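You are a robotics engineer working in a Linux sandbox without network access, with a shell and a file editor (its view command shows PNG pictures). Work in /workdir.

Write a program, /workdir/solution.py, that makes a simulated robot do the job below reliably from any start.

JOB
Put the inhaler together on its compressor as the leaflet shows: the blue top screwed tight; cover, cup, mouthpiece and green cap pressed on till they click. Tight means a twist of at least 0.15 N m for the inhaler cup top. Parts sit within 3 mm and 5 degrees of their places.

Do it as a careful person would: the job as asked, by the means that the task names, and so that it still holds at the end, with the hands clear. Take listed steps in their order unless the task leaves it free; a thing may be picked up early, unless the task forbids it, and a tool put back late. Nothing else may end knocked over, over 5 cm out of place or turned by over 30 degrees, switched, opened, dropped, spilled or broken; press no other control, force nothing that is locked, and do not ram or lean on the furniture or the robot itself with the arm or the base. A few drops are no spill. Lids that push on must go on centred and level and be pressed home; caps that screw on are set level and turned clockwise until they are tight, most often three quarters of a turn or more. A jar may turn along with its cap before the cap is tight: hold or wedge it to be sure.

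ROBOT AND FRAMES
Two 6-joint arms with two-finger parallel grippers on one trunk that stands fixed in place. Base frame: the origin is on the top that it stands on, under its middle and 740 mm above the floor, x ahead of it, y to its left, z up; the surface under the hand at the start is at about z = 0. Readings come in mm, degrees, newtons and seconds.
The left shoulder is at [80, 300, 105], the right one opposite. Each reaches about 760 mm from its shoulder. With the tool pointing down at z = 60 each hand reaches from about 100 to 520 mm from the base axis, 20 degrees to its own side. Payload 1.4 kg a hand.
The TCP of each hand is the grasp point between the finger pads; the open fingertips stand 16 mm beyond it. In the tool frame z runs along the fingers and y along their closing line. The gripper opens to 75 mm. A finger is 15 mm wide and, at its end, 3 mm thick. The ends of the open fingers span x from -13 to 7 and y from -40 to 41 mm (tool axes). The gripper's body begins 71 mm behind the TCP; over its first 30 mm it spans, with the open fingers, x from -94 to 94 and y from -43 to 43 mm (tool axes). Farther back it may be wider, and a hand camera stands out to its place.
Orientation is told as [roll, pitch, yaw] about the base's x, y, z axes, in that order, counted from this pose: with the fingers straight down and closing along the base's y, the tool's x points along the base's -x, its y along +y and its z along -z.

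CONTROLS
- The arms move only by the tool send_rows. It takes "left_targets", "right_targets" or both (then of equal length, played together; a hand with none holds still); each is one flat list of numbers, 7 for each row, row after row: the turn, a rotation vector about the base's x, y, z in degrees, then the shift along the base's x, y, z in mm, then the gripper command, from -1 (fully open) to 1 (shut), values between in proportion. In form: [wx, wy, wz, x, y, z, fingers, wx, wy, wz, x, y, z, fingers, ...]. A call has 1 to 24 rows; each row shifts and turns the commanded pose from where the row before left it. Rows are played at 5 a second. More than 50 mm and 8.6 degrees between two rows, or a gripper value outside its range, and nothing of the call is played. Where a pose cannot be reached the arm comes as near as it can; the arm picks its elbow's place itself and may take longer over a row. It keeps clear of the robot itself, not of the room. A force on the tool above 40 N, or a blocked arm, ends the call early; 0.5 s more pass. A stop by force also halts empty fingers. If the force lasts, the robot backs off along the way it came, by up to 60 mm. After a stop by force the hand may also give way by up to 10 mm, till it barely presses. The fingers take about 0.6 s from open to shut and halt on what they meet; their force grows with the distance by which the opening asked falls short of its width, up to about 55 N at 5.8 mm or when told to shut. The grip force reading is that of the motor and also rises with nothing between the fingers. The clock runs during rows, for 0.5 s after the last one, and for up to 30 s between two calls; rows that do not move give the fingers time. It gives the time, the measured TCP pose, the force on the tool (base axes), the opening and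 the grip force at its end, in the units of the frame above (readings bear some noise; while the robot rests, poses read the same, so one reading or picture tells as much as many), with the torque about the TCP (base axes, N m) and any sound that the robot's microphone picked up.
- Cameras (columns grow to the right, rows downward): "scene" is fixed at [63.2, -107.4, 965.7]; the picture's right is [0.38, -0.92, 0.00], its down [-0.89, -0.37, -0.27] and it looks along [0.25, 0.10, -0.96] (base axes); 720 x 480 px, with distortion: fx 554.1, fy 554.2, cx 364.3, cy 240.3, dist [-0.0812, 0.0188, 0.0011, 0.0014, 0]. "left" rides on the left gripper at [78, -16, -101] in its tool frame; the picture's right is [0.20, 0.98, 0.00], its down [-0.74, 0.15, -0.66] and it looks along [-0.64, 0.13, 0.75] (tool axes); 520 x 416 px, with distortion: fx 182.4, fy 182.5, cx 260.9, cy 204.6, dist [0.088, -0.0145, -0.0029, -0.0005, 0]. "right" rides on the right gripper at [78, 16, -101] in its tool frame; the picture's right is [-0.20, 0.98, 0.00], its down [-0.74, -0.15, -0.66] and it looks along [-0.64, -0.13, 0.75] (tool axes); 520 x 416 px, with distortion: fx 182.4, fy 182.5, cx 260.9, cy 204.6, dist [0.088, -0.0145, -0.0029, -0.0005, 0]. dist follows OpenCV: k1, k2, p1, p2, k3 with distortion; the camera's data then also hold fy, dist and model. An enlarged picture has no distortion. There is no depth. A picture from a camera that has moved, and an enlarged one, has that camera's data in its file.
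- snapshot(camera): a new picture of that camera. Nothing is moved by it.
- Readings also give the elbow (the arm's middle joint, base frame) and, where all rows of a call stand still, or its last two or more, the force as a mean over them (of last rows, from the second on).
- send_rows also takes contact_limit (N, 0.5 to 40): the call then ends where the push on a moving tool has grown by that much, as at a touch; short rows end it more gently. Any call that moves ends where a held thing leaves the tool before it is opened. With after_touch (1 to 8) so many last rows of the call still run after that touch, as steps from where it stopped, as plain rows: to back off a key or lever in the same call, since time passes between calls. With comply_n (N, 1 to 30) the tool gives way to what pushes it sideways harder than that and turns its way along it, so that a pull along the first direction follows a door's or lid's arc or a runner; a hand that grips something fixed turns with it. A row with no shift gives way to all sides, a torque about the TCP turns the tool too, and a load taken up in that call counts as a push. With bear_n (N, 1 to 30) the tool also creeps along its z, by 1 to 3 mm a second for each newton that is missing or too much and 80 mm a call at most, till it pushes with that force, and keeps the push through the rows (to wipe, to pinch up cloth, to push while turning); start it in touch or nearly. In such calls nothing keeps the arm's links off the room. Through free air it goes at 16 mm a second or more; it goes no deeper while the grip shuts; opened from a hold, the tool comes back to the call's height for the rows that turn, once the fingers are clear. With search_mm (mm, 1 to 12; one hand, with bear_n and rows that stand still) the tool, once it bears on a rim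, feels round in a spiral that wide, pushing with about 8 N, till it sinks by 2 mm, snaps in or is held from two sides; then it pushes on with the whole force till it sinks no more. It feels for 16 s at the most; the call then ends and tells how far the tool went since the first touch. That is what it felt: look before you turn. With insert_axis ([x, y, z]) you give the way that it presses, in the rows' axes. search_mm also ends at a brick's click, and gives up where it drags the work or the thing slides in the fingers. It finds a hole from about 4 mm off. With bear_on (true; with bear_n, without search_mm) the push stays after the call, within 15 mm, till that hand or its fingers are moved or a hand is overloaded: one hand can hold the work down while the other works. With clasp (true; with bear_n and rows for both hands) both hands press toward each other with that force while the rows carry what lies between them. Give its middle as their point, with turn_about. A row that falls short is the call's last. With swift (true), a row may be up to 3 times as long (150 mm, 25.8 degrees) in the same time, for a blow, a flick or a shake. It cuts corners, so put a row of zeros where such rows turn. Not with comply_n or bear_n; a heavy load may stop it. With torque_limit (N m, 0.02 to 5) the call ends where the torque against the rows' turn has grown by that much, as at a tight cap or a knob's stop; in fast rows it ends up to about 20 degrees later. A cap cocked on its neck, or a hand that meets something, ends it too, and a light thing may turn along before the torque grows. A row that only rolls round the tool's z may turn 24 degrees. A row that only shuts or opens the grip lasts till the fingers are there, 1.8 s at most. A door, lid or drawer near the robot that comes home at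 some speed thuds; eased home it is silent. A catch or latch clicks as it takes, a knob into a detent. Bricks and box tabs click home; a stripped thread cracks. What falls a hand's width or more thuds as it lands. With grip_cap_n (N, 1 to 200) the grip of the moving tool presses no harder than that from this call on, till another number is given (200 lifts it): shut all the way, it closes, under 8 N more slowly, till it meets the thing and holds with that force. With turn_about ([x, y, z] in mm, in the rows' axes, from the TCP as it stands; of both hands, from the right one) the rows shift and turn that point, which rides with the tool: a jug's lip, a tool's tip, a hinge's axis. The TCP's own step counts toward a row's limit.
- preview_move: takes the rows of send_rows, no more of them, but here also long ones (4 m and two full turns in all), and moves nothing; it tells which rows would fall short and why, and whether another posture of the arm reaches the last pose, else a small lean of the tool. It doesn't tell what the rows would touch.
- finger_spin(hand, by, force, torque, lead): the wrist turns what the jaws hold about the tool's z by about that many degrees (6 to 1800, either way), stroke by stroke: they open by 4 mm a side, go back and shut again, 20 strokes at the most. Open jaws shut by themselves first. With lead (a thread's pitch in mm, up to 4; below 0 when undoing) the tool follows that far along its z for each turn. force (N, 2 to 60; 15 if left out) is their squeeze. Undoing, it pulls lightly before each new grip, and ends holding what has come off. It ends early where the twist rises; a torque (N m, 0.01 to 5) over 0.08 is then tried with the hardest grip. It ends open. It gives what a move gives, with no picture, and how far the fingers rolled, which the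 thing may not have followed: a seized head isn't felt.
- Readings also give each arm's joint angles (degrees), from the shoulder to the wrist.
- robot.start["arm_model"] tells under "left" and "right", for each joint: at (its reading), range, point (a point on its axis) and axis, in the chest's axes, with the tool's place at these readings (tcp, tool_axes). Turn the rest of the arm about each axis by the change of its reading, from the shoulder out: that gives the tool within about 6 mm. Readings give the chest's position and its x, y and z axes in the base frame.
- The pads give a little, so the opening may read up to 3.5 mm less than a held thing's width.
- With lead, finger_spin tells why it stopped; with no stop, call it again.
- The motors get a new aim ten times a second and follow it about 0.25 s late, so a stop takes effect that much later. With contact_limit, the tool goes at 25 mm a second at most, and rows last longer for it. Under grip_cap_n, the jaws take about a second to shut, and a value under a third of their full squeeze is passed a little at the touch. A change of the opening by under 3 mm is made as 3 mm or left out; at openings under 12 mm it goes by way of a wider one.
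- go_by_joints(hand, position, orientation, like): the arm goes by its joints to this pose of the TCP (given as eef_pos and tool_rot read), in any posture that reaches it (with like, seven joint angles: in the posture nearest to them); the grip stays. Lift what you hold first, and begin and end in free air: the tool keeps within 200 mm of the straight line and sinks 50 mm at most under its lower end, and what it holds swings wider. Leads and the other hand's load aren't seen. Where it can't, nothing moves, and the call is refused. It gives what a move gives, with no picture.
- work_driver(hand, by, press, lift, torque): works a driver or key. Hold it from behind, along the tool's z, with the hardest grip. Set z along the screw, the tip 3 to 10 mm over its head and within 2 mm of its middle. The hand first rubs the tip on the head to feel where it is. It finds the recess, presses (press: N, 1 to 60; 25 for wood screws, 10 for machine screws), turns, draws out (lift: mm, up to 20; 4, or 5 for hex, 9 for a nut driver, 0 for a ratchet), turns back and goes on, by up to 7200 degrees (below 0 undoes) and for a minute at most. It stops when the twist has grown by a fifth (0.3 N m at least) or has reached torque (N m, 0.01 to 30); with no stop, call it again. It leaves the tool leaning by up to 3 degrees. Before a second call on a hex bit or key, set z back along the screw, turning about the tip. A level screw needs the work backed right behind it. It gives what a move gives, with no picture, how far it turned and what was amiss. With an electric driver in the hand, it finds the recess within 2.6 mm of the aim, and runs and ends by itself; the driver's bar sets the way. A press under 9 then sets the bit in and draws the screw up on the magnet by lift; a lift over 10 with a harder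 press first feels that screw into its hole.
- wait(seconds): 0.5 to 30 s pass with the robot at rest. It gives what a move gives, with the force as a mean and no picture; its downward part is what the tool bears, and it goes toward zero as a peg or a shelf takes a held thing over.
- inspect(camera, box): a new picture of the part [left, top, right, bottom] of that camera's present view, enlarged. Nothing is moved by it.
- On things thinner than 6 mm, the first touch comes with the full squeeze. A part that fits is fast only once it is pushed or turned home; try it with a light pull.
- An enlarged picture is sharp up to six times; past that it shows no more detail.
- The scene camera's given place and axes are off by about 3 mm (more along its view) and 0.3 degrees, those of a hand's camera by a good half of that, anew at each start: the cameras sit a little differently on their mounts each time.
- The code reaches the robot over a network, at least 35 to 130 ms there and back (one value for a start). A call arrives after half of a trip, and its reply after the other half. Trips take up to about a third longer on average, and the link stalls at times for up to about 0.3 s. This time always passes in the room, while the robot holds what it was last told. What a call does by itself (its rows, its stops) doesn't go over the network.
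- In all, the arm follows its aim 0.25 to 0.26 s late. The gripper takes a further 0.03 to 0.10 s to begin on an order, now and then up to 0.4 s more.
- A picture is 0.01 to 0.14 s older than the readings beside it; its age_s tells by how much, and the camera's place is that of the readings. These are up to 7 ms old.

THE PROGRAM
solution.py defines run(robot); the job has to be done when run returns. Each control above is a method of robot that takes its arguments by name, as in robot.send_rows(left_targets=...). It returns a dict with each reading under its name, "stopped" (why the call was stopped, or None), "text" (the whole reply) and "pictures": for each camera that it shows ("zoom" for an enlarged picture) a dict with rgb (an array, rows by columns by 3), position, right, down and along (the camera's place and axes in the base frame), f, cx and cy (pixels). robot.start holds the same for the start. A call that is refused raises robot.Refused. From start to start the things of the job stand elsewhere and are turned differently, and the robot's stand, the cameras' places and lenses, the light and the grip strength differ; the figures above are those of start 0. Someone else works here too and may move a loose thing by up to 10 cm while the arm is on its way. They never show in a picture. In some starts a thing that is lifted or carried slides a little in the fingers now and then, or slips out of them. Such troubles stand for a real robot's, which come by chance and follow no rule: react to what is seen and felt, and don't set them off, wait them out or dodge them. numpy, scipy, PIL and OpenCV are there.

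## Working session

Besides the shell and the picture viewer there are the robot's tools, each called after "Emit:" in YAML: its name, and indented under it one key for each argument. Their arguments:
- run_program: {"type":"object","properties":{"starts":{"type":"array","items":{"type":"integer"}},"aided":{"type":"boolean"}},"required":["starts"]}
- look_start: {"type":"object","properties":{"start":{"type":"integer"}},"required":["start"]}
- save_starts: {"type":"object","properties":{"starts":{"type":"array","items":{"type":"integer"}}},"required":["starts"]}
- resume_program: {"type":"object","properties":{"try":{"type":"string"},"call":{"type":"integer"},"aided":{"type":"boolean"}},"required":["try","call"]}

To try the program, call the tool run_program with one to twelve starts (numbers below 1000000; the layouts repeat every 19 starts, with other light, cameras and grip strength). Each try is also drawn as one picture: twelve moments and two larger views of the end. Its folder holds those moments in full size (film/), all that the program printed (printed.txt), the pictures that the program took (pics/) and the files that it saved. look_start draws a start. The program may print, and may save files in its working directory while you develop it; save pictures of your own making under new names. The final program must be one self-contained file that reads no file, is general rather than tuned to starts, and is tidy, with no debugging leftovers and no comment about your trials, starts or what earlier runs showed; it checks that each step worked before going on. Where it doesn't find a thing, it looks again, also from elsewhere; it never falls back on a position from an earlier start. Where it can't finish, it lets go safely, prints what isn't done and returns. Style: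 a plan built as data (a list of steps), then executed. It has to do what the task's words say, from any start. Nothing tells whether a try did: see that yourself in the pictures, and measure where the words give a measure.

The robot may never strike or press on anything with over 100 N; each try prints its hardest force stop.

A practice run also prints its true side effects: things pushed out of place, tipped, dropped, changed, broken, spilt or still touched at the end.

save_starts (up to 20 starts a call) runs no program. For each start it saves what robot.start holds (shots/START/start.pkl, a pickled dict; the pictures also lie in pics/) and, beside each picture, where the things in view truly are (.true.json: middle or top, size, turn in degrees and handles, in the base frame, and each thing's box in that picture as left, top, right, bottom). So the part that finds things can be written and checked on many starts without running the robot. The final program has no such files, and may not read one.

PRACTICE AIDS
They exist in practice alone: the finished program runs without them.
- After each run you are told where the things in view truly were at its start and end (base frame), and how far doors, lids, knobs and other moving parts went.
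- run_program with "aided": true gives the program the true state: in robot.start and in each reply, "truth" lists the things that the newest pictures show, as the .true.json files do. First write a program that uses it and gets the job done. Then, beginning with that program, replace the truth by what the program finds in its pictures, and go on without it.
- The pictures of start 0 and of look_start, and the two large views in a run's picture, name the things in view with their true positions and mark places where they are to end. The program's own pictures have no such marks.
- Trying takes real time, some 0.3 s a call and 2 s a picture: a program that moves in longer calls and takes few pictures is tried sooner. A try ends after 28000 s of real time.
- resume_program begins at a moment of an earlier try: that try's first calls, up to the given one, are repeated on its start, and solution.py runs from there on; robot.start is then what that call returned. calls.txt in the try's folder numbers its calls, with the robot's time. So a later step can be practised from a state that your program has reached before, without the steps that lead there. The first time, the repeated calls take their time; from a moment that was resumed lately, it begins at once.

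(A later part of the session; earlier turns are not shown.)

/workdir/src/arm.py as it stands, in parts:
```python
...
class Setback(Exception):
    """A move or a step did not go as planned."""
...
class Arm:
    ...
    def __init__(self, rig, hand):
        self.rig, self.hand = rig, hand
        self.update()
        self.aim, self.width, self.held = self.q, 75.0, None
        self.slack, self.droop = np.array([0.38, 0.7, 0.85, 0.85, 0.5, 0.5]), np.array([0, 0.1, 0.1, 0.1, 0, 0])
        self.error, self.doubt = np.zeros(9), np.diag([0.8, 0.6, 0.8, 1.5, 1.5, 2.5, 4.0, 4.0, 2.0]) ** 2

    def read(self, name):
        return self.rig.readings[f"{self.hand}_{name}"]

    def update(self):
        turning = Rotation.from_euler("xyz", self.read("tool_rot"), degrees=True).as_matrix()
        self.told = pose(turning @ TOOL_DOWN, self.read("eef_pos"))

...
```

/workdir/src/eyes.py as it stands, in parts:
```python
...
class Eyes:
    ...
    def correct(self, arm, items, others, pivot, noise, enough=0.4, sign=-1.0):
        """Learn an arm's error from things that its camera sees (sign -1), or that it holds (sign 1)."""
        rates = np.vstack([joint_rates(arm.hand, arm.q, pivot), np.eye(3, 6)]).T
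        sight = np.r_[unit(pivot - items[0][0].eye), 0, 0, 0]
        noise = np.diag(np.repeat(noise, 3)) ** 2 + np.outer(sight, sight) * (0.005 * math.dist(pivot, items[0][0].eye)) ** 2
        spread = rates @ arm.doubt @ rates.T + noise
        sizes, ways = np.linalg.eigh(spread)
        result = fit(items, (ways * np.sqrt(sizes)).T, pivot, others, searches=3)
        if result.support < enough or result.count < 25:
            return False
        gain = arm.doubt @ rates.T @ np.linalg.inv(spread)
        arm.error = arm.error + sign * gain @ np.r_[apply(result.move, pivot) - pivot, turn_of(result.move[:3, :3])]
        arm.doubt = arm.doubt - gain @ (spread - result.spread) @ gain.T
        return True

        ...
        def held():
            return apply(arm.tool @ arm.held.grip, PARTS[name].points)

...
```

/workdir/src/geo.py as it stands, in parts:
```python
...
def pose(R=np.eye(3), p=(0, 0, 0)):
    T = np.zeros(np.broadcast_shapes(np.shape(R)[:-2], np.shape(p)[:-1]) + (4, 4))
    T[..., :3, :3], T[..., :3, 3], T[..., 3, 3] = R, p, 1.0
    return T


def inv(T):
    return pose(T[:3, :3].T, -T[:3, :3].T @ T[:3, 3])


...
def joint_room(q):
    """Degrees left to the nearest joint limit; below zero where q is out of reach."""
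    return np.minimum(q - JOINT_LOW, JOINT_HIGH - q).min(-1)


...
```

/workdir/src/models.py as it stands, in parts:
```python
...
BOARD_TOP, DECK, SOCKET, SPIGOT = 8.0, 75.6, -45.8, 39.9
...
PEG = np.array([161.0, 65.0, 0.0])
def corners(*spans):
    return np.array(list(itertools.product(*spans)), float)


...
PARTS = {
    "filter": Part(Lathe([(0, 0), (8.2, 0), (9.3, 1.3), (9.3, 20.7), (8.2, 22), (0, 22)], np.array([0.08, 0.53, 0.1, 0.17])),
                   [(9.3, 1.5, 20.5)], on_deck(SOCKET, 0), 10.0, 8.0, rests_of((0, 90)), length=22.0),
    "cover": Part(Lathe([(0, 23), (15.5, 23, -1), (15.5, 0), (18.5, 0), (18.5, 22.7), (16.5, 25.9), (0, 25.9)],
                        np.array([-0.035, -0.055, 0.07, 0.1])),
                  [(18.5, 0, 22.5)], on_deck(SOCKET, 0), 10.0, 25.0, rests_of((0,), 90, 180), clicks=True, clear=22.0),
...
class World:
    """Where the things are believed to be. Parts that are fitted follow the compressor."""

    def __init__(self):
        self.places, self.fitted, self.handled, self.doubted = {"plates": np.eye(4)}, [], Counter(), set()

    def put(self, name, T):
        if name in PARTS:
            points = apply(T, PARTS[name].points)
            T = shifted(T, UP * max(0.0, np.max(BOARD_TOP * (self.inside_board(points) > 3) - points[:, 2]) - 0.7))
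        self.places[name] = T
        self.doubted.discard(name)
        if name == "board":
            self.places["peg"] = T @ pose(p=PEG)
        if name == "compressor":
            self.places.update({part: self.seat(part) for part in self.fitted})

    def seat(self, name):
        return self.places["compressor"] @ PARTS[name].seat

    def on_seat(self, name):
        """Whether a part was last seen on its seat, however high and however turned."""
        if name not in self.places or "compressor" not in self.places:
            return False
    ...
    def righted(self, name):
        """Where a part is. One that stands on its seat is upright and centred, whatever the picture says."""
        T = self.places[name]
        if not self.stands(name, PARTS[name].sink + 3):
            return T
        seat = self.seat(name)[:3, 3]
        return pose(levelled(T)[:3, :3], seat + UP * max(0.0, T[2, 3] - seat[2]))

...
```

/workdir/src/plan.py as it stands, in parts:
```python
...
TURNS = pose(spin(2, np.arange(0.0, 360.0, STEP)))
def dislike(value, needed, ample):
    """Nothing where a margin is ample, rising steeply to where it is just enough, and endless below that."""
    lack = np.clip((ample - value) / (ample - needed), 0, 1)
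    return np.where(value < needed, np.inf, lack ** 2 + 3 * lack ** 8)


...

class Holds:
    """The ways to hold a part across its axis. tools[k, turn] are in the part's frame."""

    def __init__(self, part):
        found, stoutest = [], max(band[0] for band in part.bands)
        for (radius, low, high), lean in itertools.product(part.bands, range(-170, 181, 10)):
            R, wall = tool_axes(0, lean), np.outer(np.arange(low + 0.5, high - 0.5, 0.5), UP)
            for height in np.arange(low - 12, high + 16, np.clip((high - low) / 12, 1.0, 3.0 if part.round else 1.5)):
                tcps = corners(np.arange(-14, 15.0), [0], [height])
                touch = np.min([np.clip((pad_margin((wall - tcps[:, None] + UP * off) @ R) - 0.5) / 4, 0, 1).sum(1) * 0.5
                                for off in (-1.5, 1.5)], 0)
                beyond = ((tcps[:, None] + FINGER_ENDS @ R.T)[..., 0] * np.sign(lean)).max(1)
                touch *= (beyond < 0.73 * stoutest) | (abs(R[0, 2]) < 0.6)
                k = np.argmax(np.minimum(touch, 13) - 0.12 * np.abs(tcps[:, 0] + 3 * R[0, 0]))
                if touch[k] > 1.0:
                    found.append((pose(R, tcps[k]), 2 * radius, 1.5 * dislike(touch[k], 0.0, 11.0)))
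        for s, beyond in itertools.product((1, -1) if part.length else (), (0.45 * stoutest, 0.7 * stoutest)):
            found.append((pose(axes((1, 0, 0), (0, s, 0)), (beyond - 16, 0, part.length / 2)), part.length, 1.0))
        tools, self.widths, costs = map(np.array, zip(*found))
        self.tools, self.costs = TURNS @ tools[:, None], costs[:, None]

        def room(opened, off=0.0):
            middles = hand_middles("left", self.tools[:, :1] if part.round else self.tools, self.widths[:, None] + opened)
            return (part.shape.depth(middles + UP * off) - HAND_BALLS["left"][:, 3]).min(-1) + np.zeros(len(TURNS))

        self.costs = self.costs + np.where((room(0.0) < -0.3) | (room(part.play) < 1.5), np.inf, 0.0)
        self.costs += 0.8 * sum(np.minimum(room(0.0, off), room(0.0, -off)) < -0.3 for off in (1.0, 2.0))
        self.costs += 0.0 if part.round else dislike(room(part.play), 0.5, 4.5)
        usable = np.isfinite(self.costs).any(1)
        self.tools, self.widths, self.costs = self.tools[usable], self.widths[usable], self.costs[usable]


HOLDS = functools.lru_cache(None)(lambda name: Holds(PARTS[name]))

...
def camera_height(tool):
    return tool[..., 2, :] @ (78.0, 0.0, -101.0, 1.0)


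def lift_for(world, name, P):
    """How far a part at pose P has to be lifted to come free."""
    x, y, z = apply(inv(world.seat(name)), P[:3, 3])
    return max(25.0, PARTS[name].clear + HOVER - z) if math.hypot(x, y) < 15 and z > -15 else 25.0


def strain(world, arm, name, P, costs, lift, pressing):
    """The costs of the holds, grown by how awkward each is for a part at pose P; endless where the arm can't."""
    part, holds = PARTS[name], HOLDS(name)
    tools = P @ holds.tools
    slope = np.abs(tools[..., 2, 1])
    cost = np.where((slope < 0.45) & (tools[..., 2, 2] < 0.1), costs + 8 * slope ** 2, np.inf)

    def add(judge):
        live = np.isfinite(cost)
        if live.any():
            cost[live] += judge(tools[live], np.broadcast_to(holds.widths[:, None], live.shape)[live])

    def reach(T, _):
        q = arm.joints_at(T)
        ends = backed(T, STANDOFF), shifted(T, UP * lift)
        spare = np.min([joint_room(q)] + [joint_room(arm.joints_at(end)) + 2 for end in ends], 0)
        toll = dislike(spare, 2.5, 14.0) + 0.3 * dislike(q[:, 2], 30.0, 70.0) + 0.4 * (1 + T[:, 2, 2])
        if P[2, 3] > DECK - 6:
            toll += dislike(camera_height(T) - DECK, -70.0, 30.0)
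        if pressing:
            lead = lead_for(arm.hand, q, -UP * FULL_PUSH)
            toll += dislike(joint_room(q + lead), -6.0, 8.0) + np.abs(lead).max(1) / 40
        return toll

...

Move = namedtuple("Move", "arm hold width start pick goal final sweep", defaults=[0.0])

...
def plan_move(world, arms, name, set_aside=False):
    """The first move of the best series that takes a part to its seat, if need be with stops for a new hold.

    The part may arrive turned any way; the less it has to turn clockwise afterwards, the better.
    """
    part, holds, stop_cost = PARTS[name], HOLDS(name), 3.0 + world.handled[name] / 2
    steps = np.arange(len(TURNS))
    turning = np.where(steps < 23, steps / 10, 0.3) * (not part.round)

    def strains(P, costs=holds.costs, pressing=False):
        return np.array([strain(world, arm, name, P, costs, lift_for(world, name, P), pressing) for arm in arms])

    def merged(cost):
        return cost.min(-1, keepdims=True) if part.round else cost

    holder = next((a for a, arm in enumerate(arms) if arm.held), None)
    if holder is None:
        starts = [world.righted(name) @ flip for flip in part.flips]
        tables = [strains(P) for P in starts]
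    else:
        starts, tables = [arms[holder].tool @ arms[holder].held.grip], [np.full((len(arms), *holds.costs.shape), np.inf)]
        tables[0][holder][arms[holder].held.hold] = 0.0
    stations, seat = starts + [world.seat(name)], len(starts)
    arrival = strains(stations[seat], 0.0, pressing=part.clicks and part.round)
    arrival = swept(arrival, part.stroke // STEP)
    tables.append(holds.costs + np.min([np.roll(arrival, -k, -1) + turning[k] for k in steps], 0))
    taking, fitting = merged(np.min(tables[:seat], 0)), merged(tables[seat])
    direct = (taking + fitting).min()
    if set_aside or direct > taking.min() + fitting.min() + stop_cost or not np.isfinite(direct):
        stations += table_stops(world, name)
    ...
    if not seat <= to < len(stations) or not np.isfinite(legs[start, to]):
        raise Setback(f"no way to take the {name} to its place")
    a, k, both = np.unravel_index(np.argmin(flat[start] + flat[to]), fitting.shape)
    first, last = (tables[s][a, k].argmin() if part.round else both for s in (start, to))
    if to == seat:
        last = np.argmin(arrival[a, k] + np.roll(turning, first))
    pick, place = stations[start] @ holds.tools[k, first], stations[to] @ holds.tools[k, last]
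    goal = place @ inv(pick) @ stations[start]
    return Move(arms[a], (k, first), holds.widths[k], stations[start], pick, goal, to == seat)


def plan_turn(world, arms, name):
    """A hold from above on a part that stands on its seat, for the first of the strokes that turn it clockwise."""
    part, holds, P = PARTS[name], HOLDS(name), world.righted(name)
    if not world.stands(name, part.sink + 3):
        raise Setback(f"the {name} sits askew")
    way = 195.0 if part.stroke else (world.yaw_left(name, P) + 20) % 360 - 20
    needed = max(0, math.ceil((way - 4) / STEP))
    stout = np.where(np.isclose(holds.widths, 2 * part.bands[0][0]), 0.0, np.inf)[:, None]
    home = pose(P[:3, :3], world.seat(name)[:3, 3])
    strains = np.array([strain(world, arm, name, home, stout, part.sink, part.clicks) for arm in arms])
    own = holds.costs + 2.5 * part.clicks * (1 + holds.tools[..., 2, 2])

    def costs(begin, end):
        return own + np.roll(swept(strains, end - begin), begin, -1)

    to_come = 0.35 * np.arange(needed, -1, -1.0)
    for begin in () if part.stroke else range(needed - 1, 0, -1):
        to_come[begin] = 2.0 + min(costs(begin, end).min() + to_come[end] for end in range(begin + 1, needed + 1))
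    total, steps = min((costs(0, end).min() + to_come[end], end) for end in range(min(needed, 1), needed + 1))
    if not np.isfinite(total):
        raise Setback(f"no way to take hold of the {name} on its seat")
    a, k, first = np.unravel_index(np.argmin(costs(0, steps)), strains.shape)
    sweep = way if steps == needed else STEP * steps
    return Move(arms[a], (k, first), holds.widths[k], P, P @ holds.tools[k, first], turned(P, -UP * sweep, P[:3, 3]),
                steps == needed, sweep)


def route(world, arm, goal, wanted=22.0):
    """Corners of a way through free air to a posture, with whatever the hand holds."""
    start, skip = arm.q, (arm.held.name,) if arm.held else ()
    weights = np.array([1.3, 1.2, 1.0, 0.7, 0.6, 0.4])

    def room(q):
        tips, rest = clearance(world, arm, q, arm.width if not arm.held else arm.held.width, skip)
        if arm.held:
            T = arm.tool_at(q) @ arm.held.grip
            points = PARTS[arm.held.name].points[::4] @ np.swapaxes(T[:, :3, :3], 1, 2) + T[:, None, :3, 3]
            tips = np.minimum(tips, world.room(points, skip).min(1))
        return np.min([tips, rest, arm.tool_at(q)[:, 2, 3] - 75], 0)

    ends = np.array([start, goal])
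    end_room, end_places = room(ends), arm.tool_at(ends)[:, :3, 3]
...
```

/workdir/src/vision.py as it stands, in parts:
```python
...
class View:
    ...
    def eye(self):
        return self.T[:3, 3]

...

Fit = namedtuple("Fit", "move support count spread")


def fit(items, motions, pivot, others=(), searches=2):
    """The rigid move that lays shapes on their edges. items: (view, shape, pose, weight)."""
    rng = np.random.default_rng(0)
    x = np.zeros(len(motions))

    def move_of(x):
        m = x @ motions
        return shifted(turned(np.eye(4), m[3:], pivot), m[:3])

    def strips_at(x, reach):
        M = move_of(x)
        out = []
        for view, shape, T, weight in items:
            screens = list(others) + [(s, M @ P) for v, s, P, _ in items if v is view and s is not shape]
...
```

View /tmp/m.png

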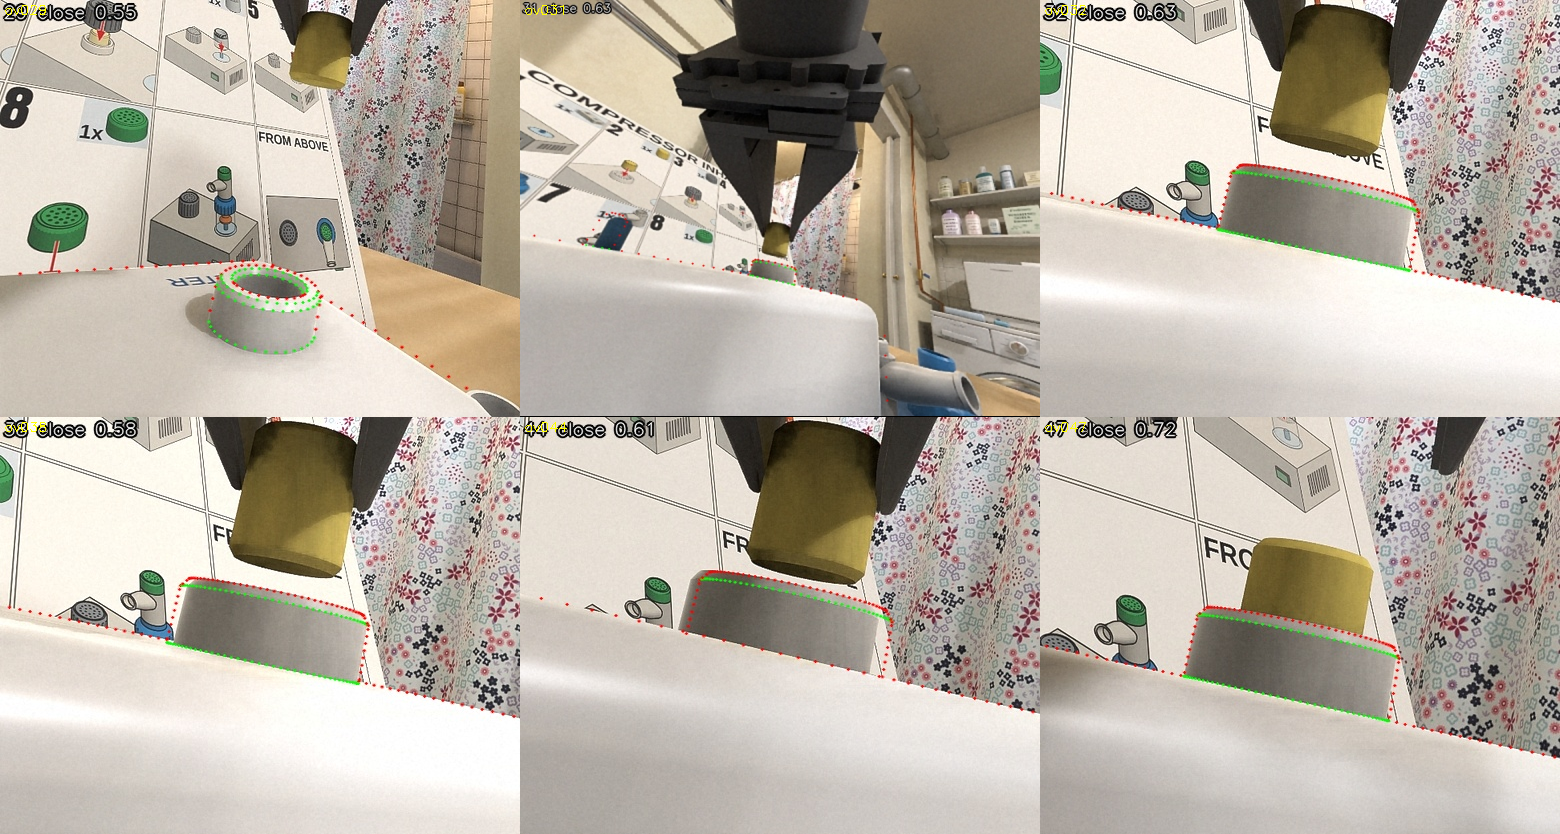

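```bash
cd /workdir
python - <<'EOF'
def sub(s, a, b, n=1):
    assert s.count(a) >= 1, a
    return s.replace(a, b) if n == 0 else s.replace(a, b, n)
p = open('src/plan.py').read()
p = sub(p, '''class Holds:
    """The ways to hold a part across its axis. tools[k, turn] are in the part's frame."""

    def __init__(self, part):
''', '''Holds = namedtuple("Holds", "name tools widths costs")


@functools.cache
def holds_of(name):
    """The ways to hold a part across its axis. tools[k, turn] are in the part's frame."""
    part = PARTS[name]
#DEDENT
''')
a, b = p.index("#DEDENT\n"), p.index("HOLDS = functools")
body = p[a + 8:b]
body = '\n'.join(l[4:] if l.startswith('    ') else l for l in body.split('\n'))
body = body.replace("tools, self.widths, costs = map", "tools, widths, costs = map").replace("self.", "")
body = body.replace("    tools, widths, costs = tools[usable], widths[usable], costs[usable]", "    return Holds(name, tools[usable], widths[usable], costs[usable])")
rest = p[b:].split('\n', 1)[1]
p = p[:a] + body + '''def holds_with(held):
    """The ways to hold a part, and as the last of them the way that it is held now."""
    name, tools, widths, costs = holds_of(held.name)
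    now = np.where(PARTS[name].round | (np.arange(len(TURNS)) == 0), 6.0, np.inf)
    return Holds(name, np.vstack([tools, [TURNS @ inv(held.grip)]]), np.r_[widths, held.width], np.vstack([costs, now]))
''' + rest
p = sub(p, '''def strain(world, arm, name, P, costs, lift, pressing):
    """The costs of the holds, grown by how awkward each is for a part at pose P; endless where the arm can't."""
    part, holds = PARTS[name], HOLDS(name)
''', '''def strain(world, arm, holds, P, costs, lift, pressing):
    """The costs of the holds, grown by how awkward each is for a part at pose P; endless where the arm can't."""
    name, part = holds.name, PARTS[holds.name]
''')
p = sub(p, '''            toll += dislike(camera_height(T) - DECK, -70.0, 30.0)
''', '''            eye = camera_height(T) - DECK
            toll += dislike(eye, -70.0, 30.0) + 1.2 * np.clip((15 - eye) / 30, 0, 1)
        for failed in world.shunned:
            alike = np.clip((np.einsum("nij,ij->n", T[:, :3, :3], failed[:3, :3]) - 2.6) / 0.4, 0, 1)
            toll += 1.2 * alike * (np.linalg.norm(T[:, :3, 3] - failed[:3, 3], axis=1) < 90)
''')
p = sub(p, 'Move = namedtuple("Move", "arm hold width start pick goal final sweep"', 'Move = namedtuple("Move", "arm width start pick goal final sweep"')
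p = sub(p, '''    part, holds, stop_cost = PARTS[name], HOLDS(name), 3.0 + world.handled[name] / 2
''', '''    holder = next((a for a, arm in enumerate(arms) if arm.held), None)
    holds = holds_of(name) if holder is None else holds_with(arms[holder].held)
    part, stop_cost = PARTS[name], 3.0 + world.handled[name] / 2
''')
p = sub(p, "strain(world, arm, name, P, costs, lift_for(world, name, P), pressing)", "strain(world, arm, holds, P, costs, lift_for(world, name, P), pressing)")
p = sub(p, '''    holder = next((a for a, arm in enumerate(arms) if arm.held), None)
    if holder is None:''', '''    if holder is None:''')
p = sub(p, "tables[0][holder][arms[holder].held.hold] = 0.0", "tables[0][holder, -1, 0] = 0.0")
p = sub(p, "Move(arms[a], (k, first), holds.widths[k]", "Move(arms[a], holds.widths[k]", 0)
p = sub(p, "PARTS[name], HOLDS(name), world.righted(name)", "PARTS[name], holds_of(name), world.righted(name)")
p = sub(p, "strain(world, arm, name, home, stout", "strain(world, arm, holds, home, stout")
p = sub(p, '''    weights = np.array([1.3, 1.2, 1.0, 0.7, 0.6, 0.4])
''', '''    weights = np.array([1.3, 1.2, 1.0, 0.7, 0.6, 0.4])
    if joint_room(goal) < -1.5:
        raise Setback(f"out of the {arm.hand} arm's reach")
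''')
open('src/plan.py', 'w').write(p)

m = open('src/models.py').read()
m = sub(m, '''        self.places, self.fitted, self.handled, self.doubted = {"plates": np.eye(4)}, [], Counter(), set()
''', '''        self.places, self.doubted, self.fitted = {"plates": np.eye(4)}, set(), []
        self.handled, self.shunned = Counter(), []
''')
m = sub(m, '''    """Where the things are believed to be. Parts that are fitted follow the compressor."""''', '''    """Where the things are believed to be. Parts on their seats follow the compressor.

    handled counts how often each part was taken; shunned lists the tool poses at which the present step went wrong.
    """''')
m = sub(m, '''        self.places[name] = T
        self.doubted.discard(name)
        if name == "board":
            self.places["peg"] = T @ pose(p=PEG)
        if name == "compressor":
            self.places.update({part: self.seat(part) for part in self.fitted})
''', '''        if name == "compressor":
            for part in filter(self.on_seat, PARTS):
                self.places[part] = T @ inv(self.places[name]) @ self.places[part]
                self.doubted |= {part} - set(self.fitted)
        if name == "board":
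            self.places["peg"] = T @ pose(p=PEG)
        self.places[name] = T
        self.doubted.discard(name)
''')
open('src/models.py', 'w').write(m)

a = open('src/arm.py').read()
a = sub(a, "np.diag([0.8, 0.6, 0.8, 1.5, 1.5, 2.5, 4.0, 4.0, 2.0])", "np.diag([1.0, 0.7, 0.9, 2.0, 2.3, 2.8, 4.0, 4.0, 2.0])")
open('src/arm.py', 'w').write(a)

v = open('src/vision.py').read()
v = sub(v, '''Fit = namedtuple("Fit", "move support count spread")
''', '''class Fit(namedtuple("Fit", "move support count spread")):
    @property
    def evidence(self):
        """How much edge speaks for it, less the edge that should be there and isn't."""
        return (self.support - 0.25) * self.count
''')
v = sub(v, "def fit(items, motions, pivot, others=(), searches=2):", "def fit(items, motions, pivot, others=(), searches=2, start=0.0):")
v = sub(v, "    x = np.zeros(len(motions))\n\n    def move_of", "    x = np.zeros(len(motions)) + start\n\n    def move_of")
open('src/vision.py', 'w').write(v)

e = open('src/eyes.py').read()
e = sub(e, '''        result = fit(items, (ways * np.sqrt(sizes)).T, pivot, others, searches=3)
''', '''        starts = corners(*[(0, -1.4, 1.4) if k >= 4 and size > 45 else [0] for k, size in enumerate(sizes)])
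        result = max((fit(items, (ways * np.sqrt(sizes)).T, pivot, others, 3, start) for start in starts),
                     key=lambda result: result.evidence)
''')
open('src/eyes.py', 'w').write(e)
EOF
sed -n '/^Holds = /,/^def robot_room/p' src/plan.py; ls runs/022_start31/pics | head -30; ls runs/022_start30/pics | tail -12; cat runs/022_start31/pics/$(ls runs/022_start31/pics | grep json | sed -n 20p)
```

```text
Holds = namedtuple("Holds", "name tools widths costs")


@functools.cache
def holds_of(name):
    """The ways to hold a part across its axis. tools[k, turn] are in the part's frame."""
    part = PARTS[name]
    found, stoutest = [], max(band[0] for band in part.bands)
    for (radius, low, high), lean in itertools.product(part.bands, range(-170, 181, 10)):
        R, wall = tool_axes(0, lean), np.outer(np.arange(low + 0.5, high - 0.5, 0.5), UP)
        for height in np.arange(low - 12, high + 16, np.clip((high - low) / 12, 1.0, 3.0 if part.round else 1.5)):
            tcps = corners(np.arange(-14, 15.0), [0], [height])
            touch = np.min([np.clip((pad_margin((wall - tcps[:, None] + UP * off) @ R) - 0.5) / 4, 0, 1).sum(1) * 0.5
                            for off in (-1.5, 1.5)], 0)
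            beyond = ((tcps[:, None] + FINGER_ENDS @ R.T)[..., 0] * np.sign(lean)).max(1)
            touch *= (beyond < 0.73 * stoutest) | (abs(R[0, 2]) < 0.6)
            k = np.argmax(np.minimum(touch, 13) - 0.12 * np.abs(tcps[:, 0] + 3 * R[0, 0]))
            if touch[k] > 1.0:
                found.append((pose(R, tcps[k]), 2 * radius, 1.5 * dislike(touch[k], 0.0, 11.0)))
    for s, beyond in itertools.product((1, -1) if part.length else (), (0.45 * stoutest, 0.7 * stoutest)):
        found.append((pose(axes((1, 0, 0), (0, s, 0)), (beyond - 16, 0, part.length / 2)), part.length, 1.0))
    tools, widths, costs = map(np.array, zip(*found))
    tools, costs = TURNS @ tools[:, None], costs[:, None]

    def room(opened, off=0.0):
        middles = hand_middles("left", tools[:, :1] if part.round else tools, widths[:, None] + opened)
        return (part.shape.depth(middles + UP * off) - HAND_BALLS["left"][:, 3]).min(-1) + np.zeros(len(TURNS))

    costs = costs + np.where((room(0.0) < -0.3) | (room(part.play) < 1.5), np.inf, 0.0)
    costs += 0.8 * sum(np.minimum(room(0.0, off), room(0.0, -off)) < -0.3 for off in (1.0, 2.0))
    costs += 0.0 if part.round else dislike(room(part.play), 0.5, 4.5)
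    usable = np.isfinite(costs).any(1)
    return Holds(name, tools[usable], widths[usable], costs[usable])


def holds_with(held):
    """The ways to hold a part, and as the last of them the way that it is held now."""
    name, tools, widths, costs = holds_of(held.name)
    now = np.where(PARTS[name].round | (np.arange(len(TURNS)) == 0), 6.0, np.inf)
    return Holds(name, np.vstack([tools, [TURNS @ inv(held.grip)]]), np.r_[widths, held.width], np.vstack([costs, now]))


def robot_room(arm, points):
000_left.json
000_left.png
000_right.json
000_right.png
000_scene.json
000_scene.png
007_scene.json
007_scene.png
008_zoom.json
008_zoom.png
009_zoom.json
009_zoom.png
010_zoom.json
010_zoom.png
011_zoom.json
011_zoom.png
012_zoom.json
012_zoom.png
013_zoom.json
013_zoom.png
015_zoom.json
015_zoom.png
016_zoom.json
016_zoom.png
017_zoom.json
017_zoom.png
018_zoom.json
018_zoom.png
020_zoom.json
020_zoom.png
608_zoom.json
608_zoom.png
621_right.json
621_right.png
622_zoom.json
622_zoom.png
623_zoom.json
623_zoom.png
626_right.json
626_right.png
627_zoom.json
627_zoom.png
{"position": [197.6, 146.1, 192.0], "right": [0.2073, -0.977, 0.0495], "down": [-0.9339, -0.1825, 0.3074], "along": [-0.2913, -0.1099, -0.9503], "f": 1101.4, "cx": 232.6, "cy": 549.4, "age_s": 0.085}
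```

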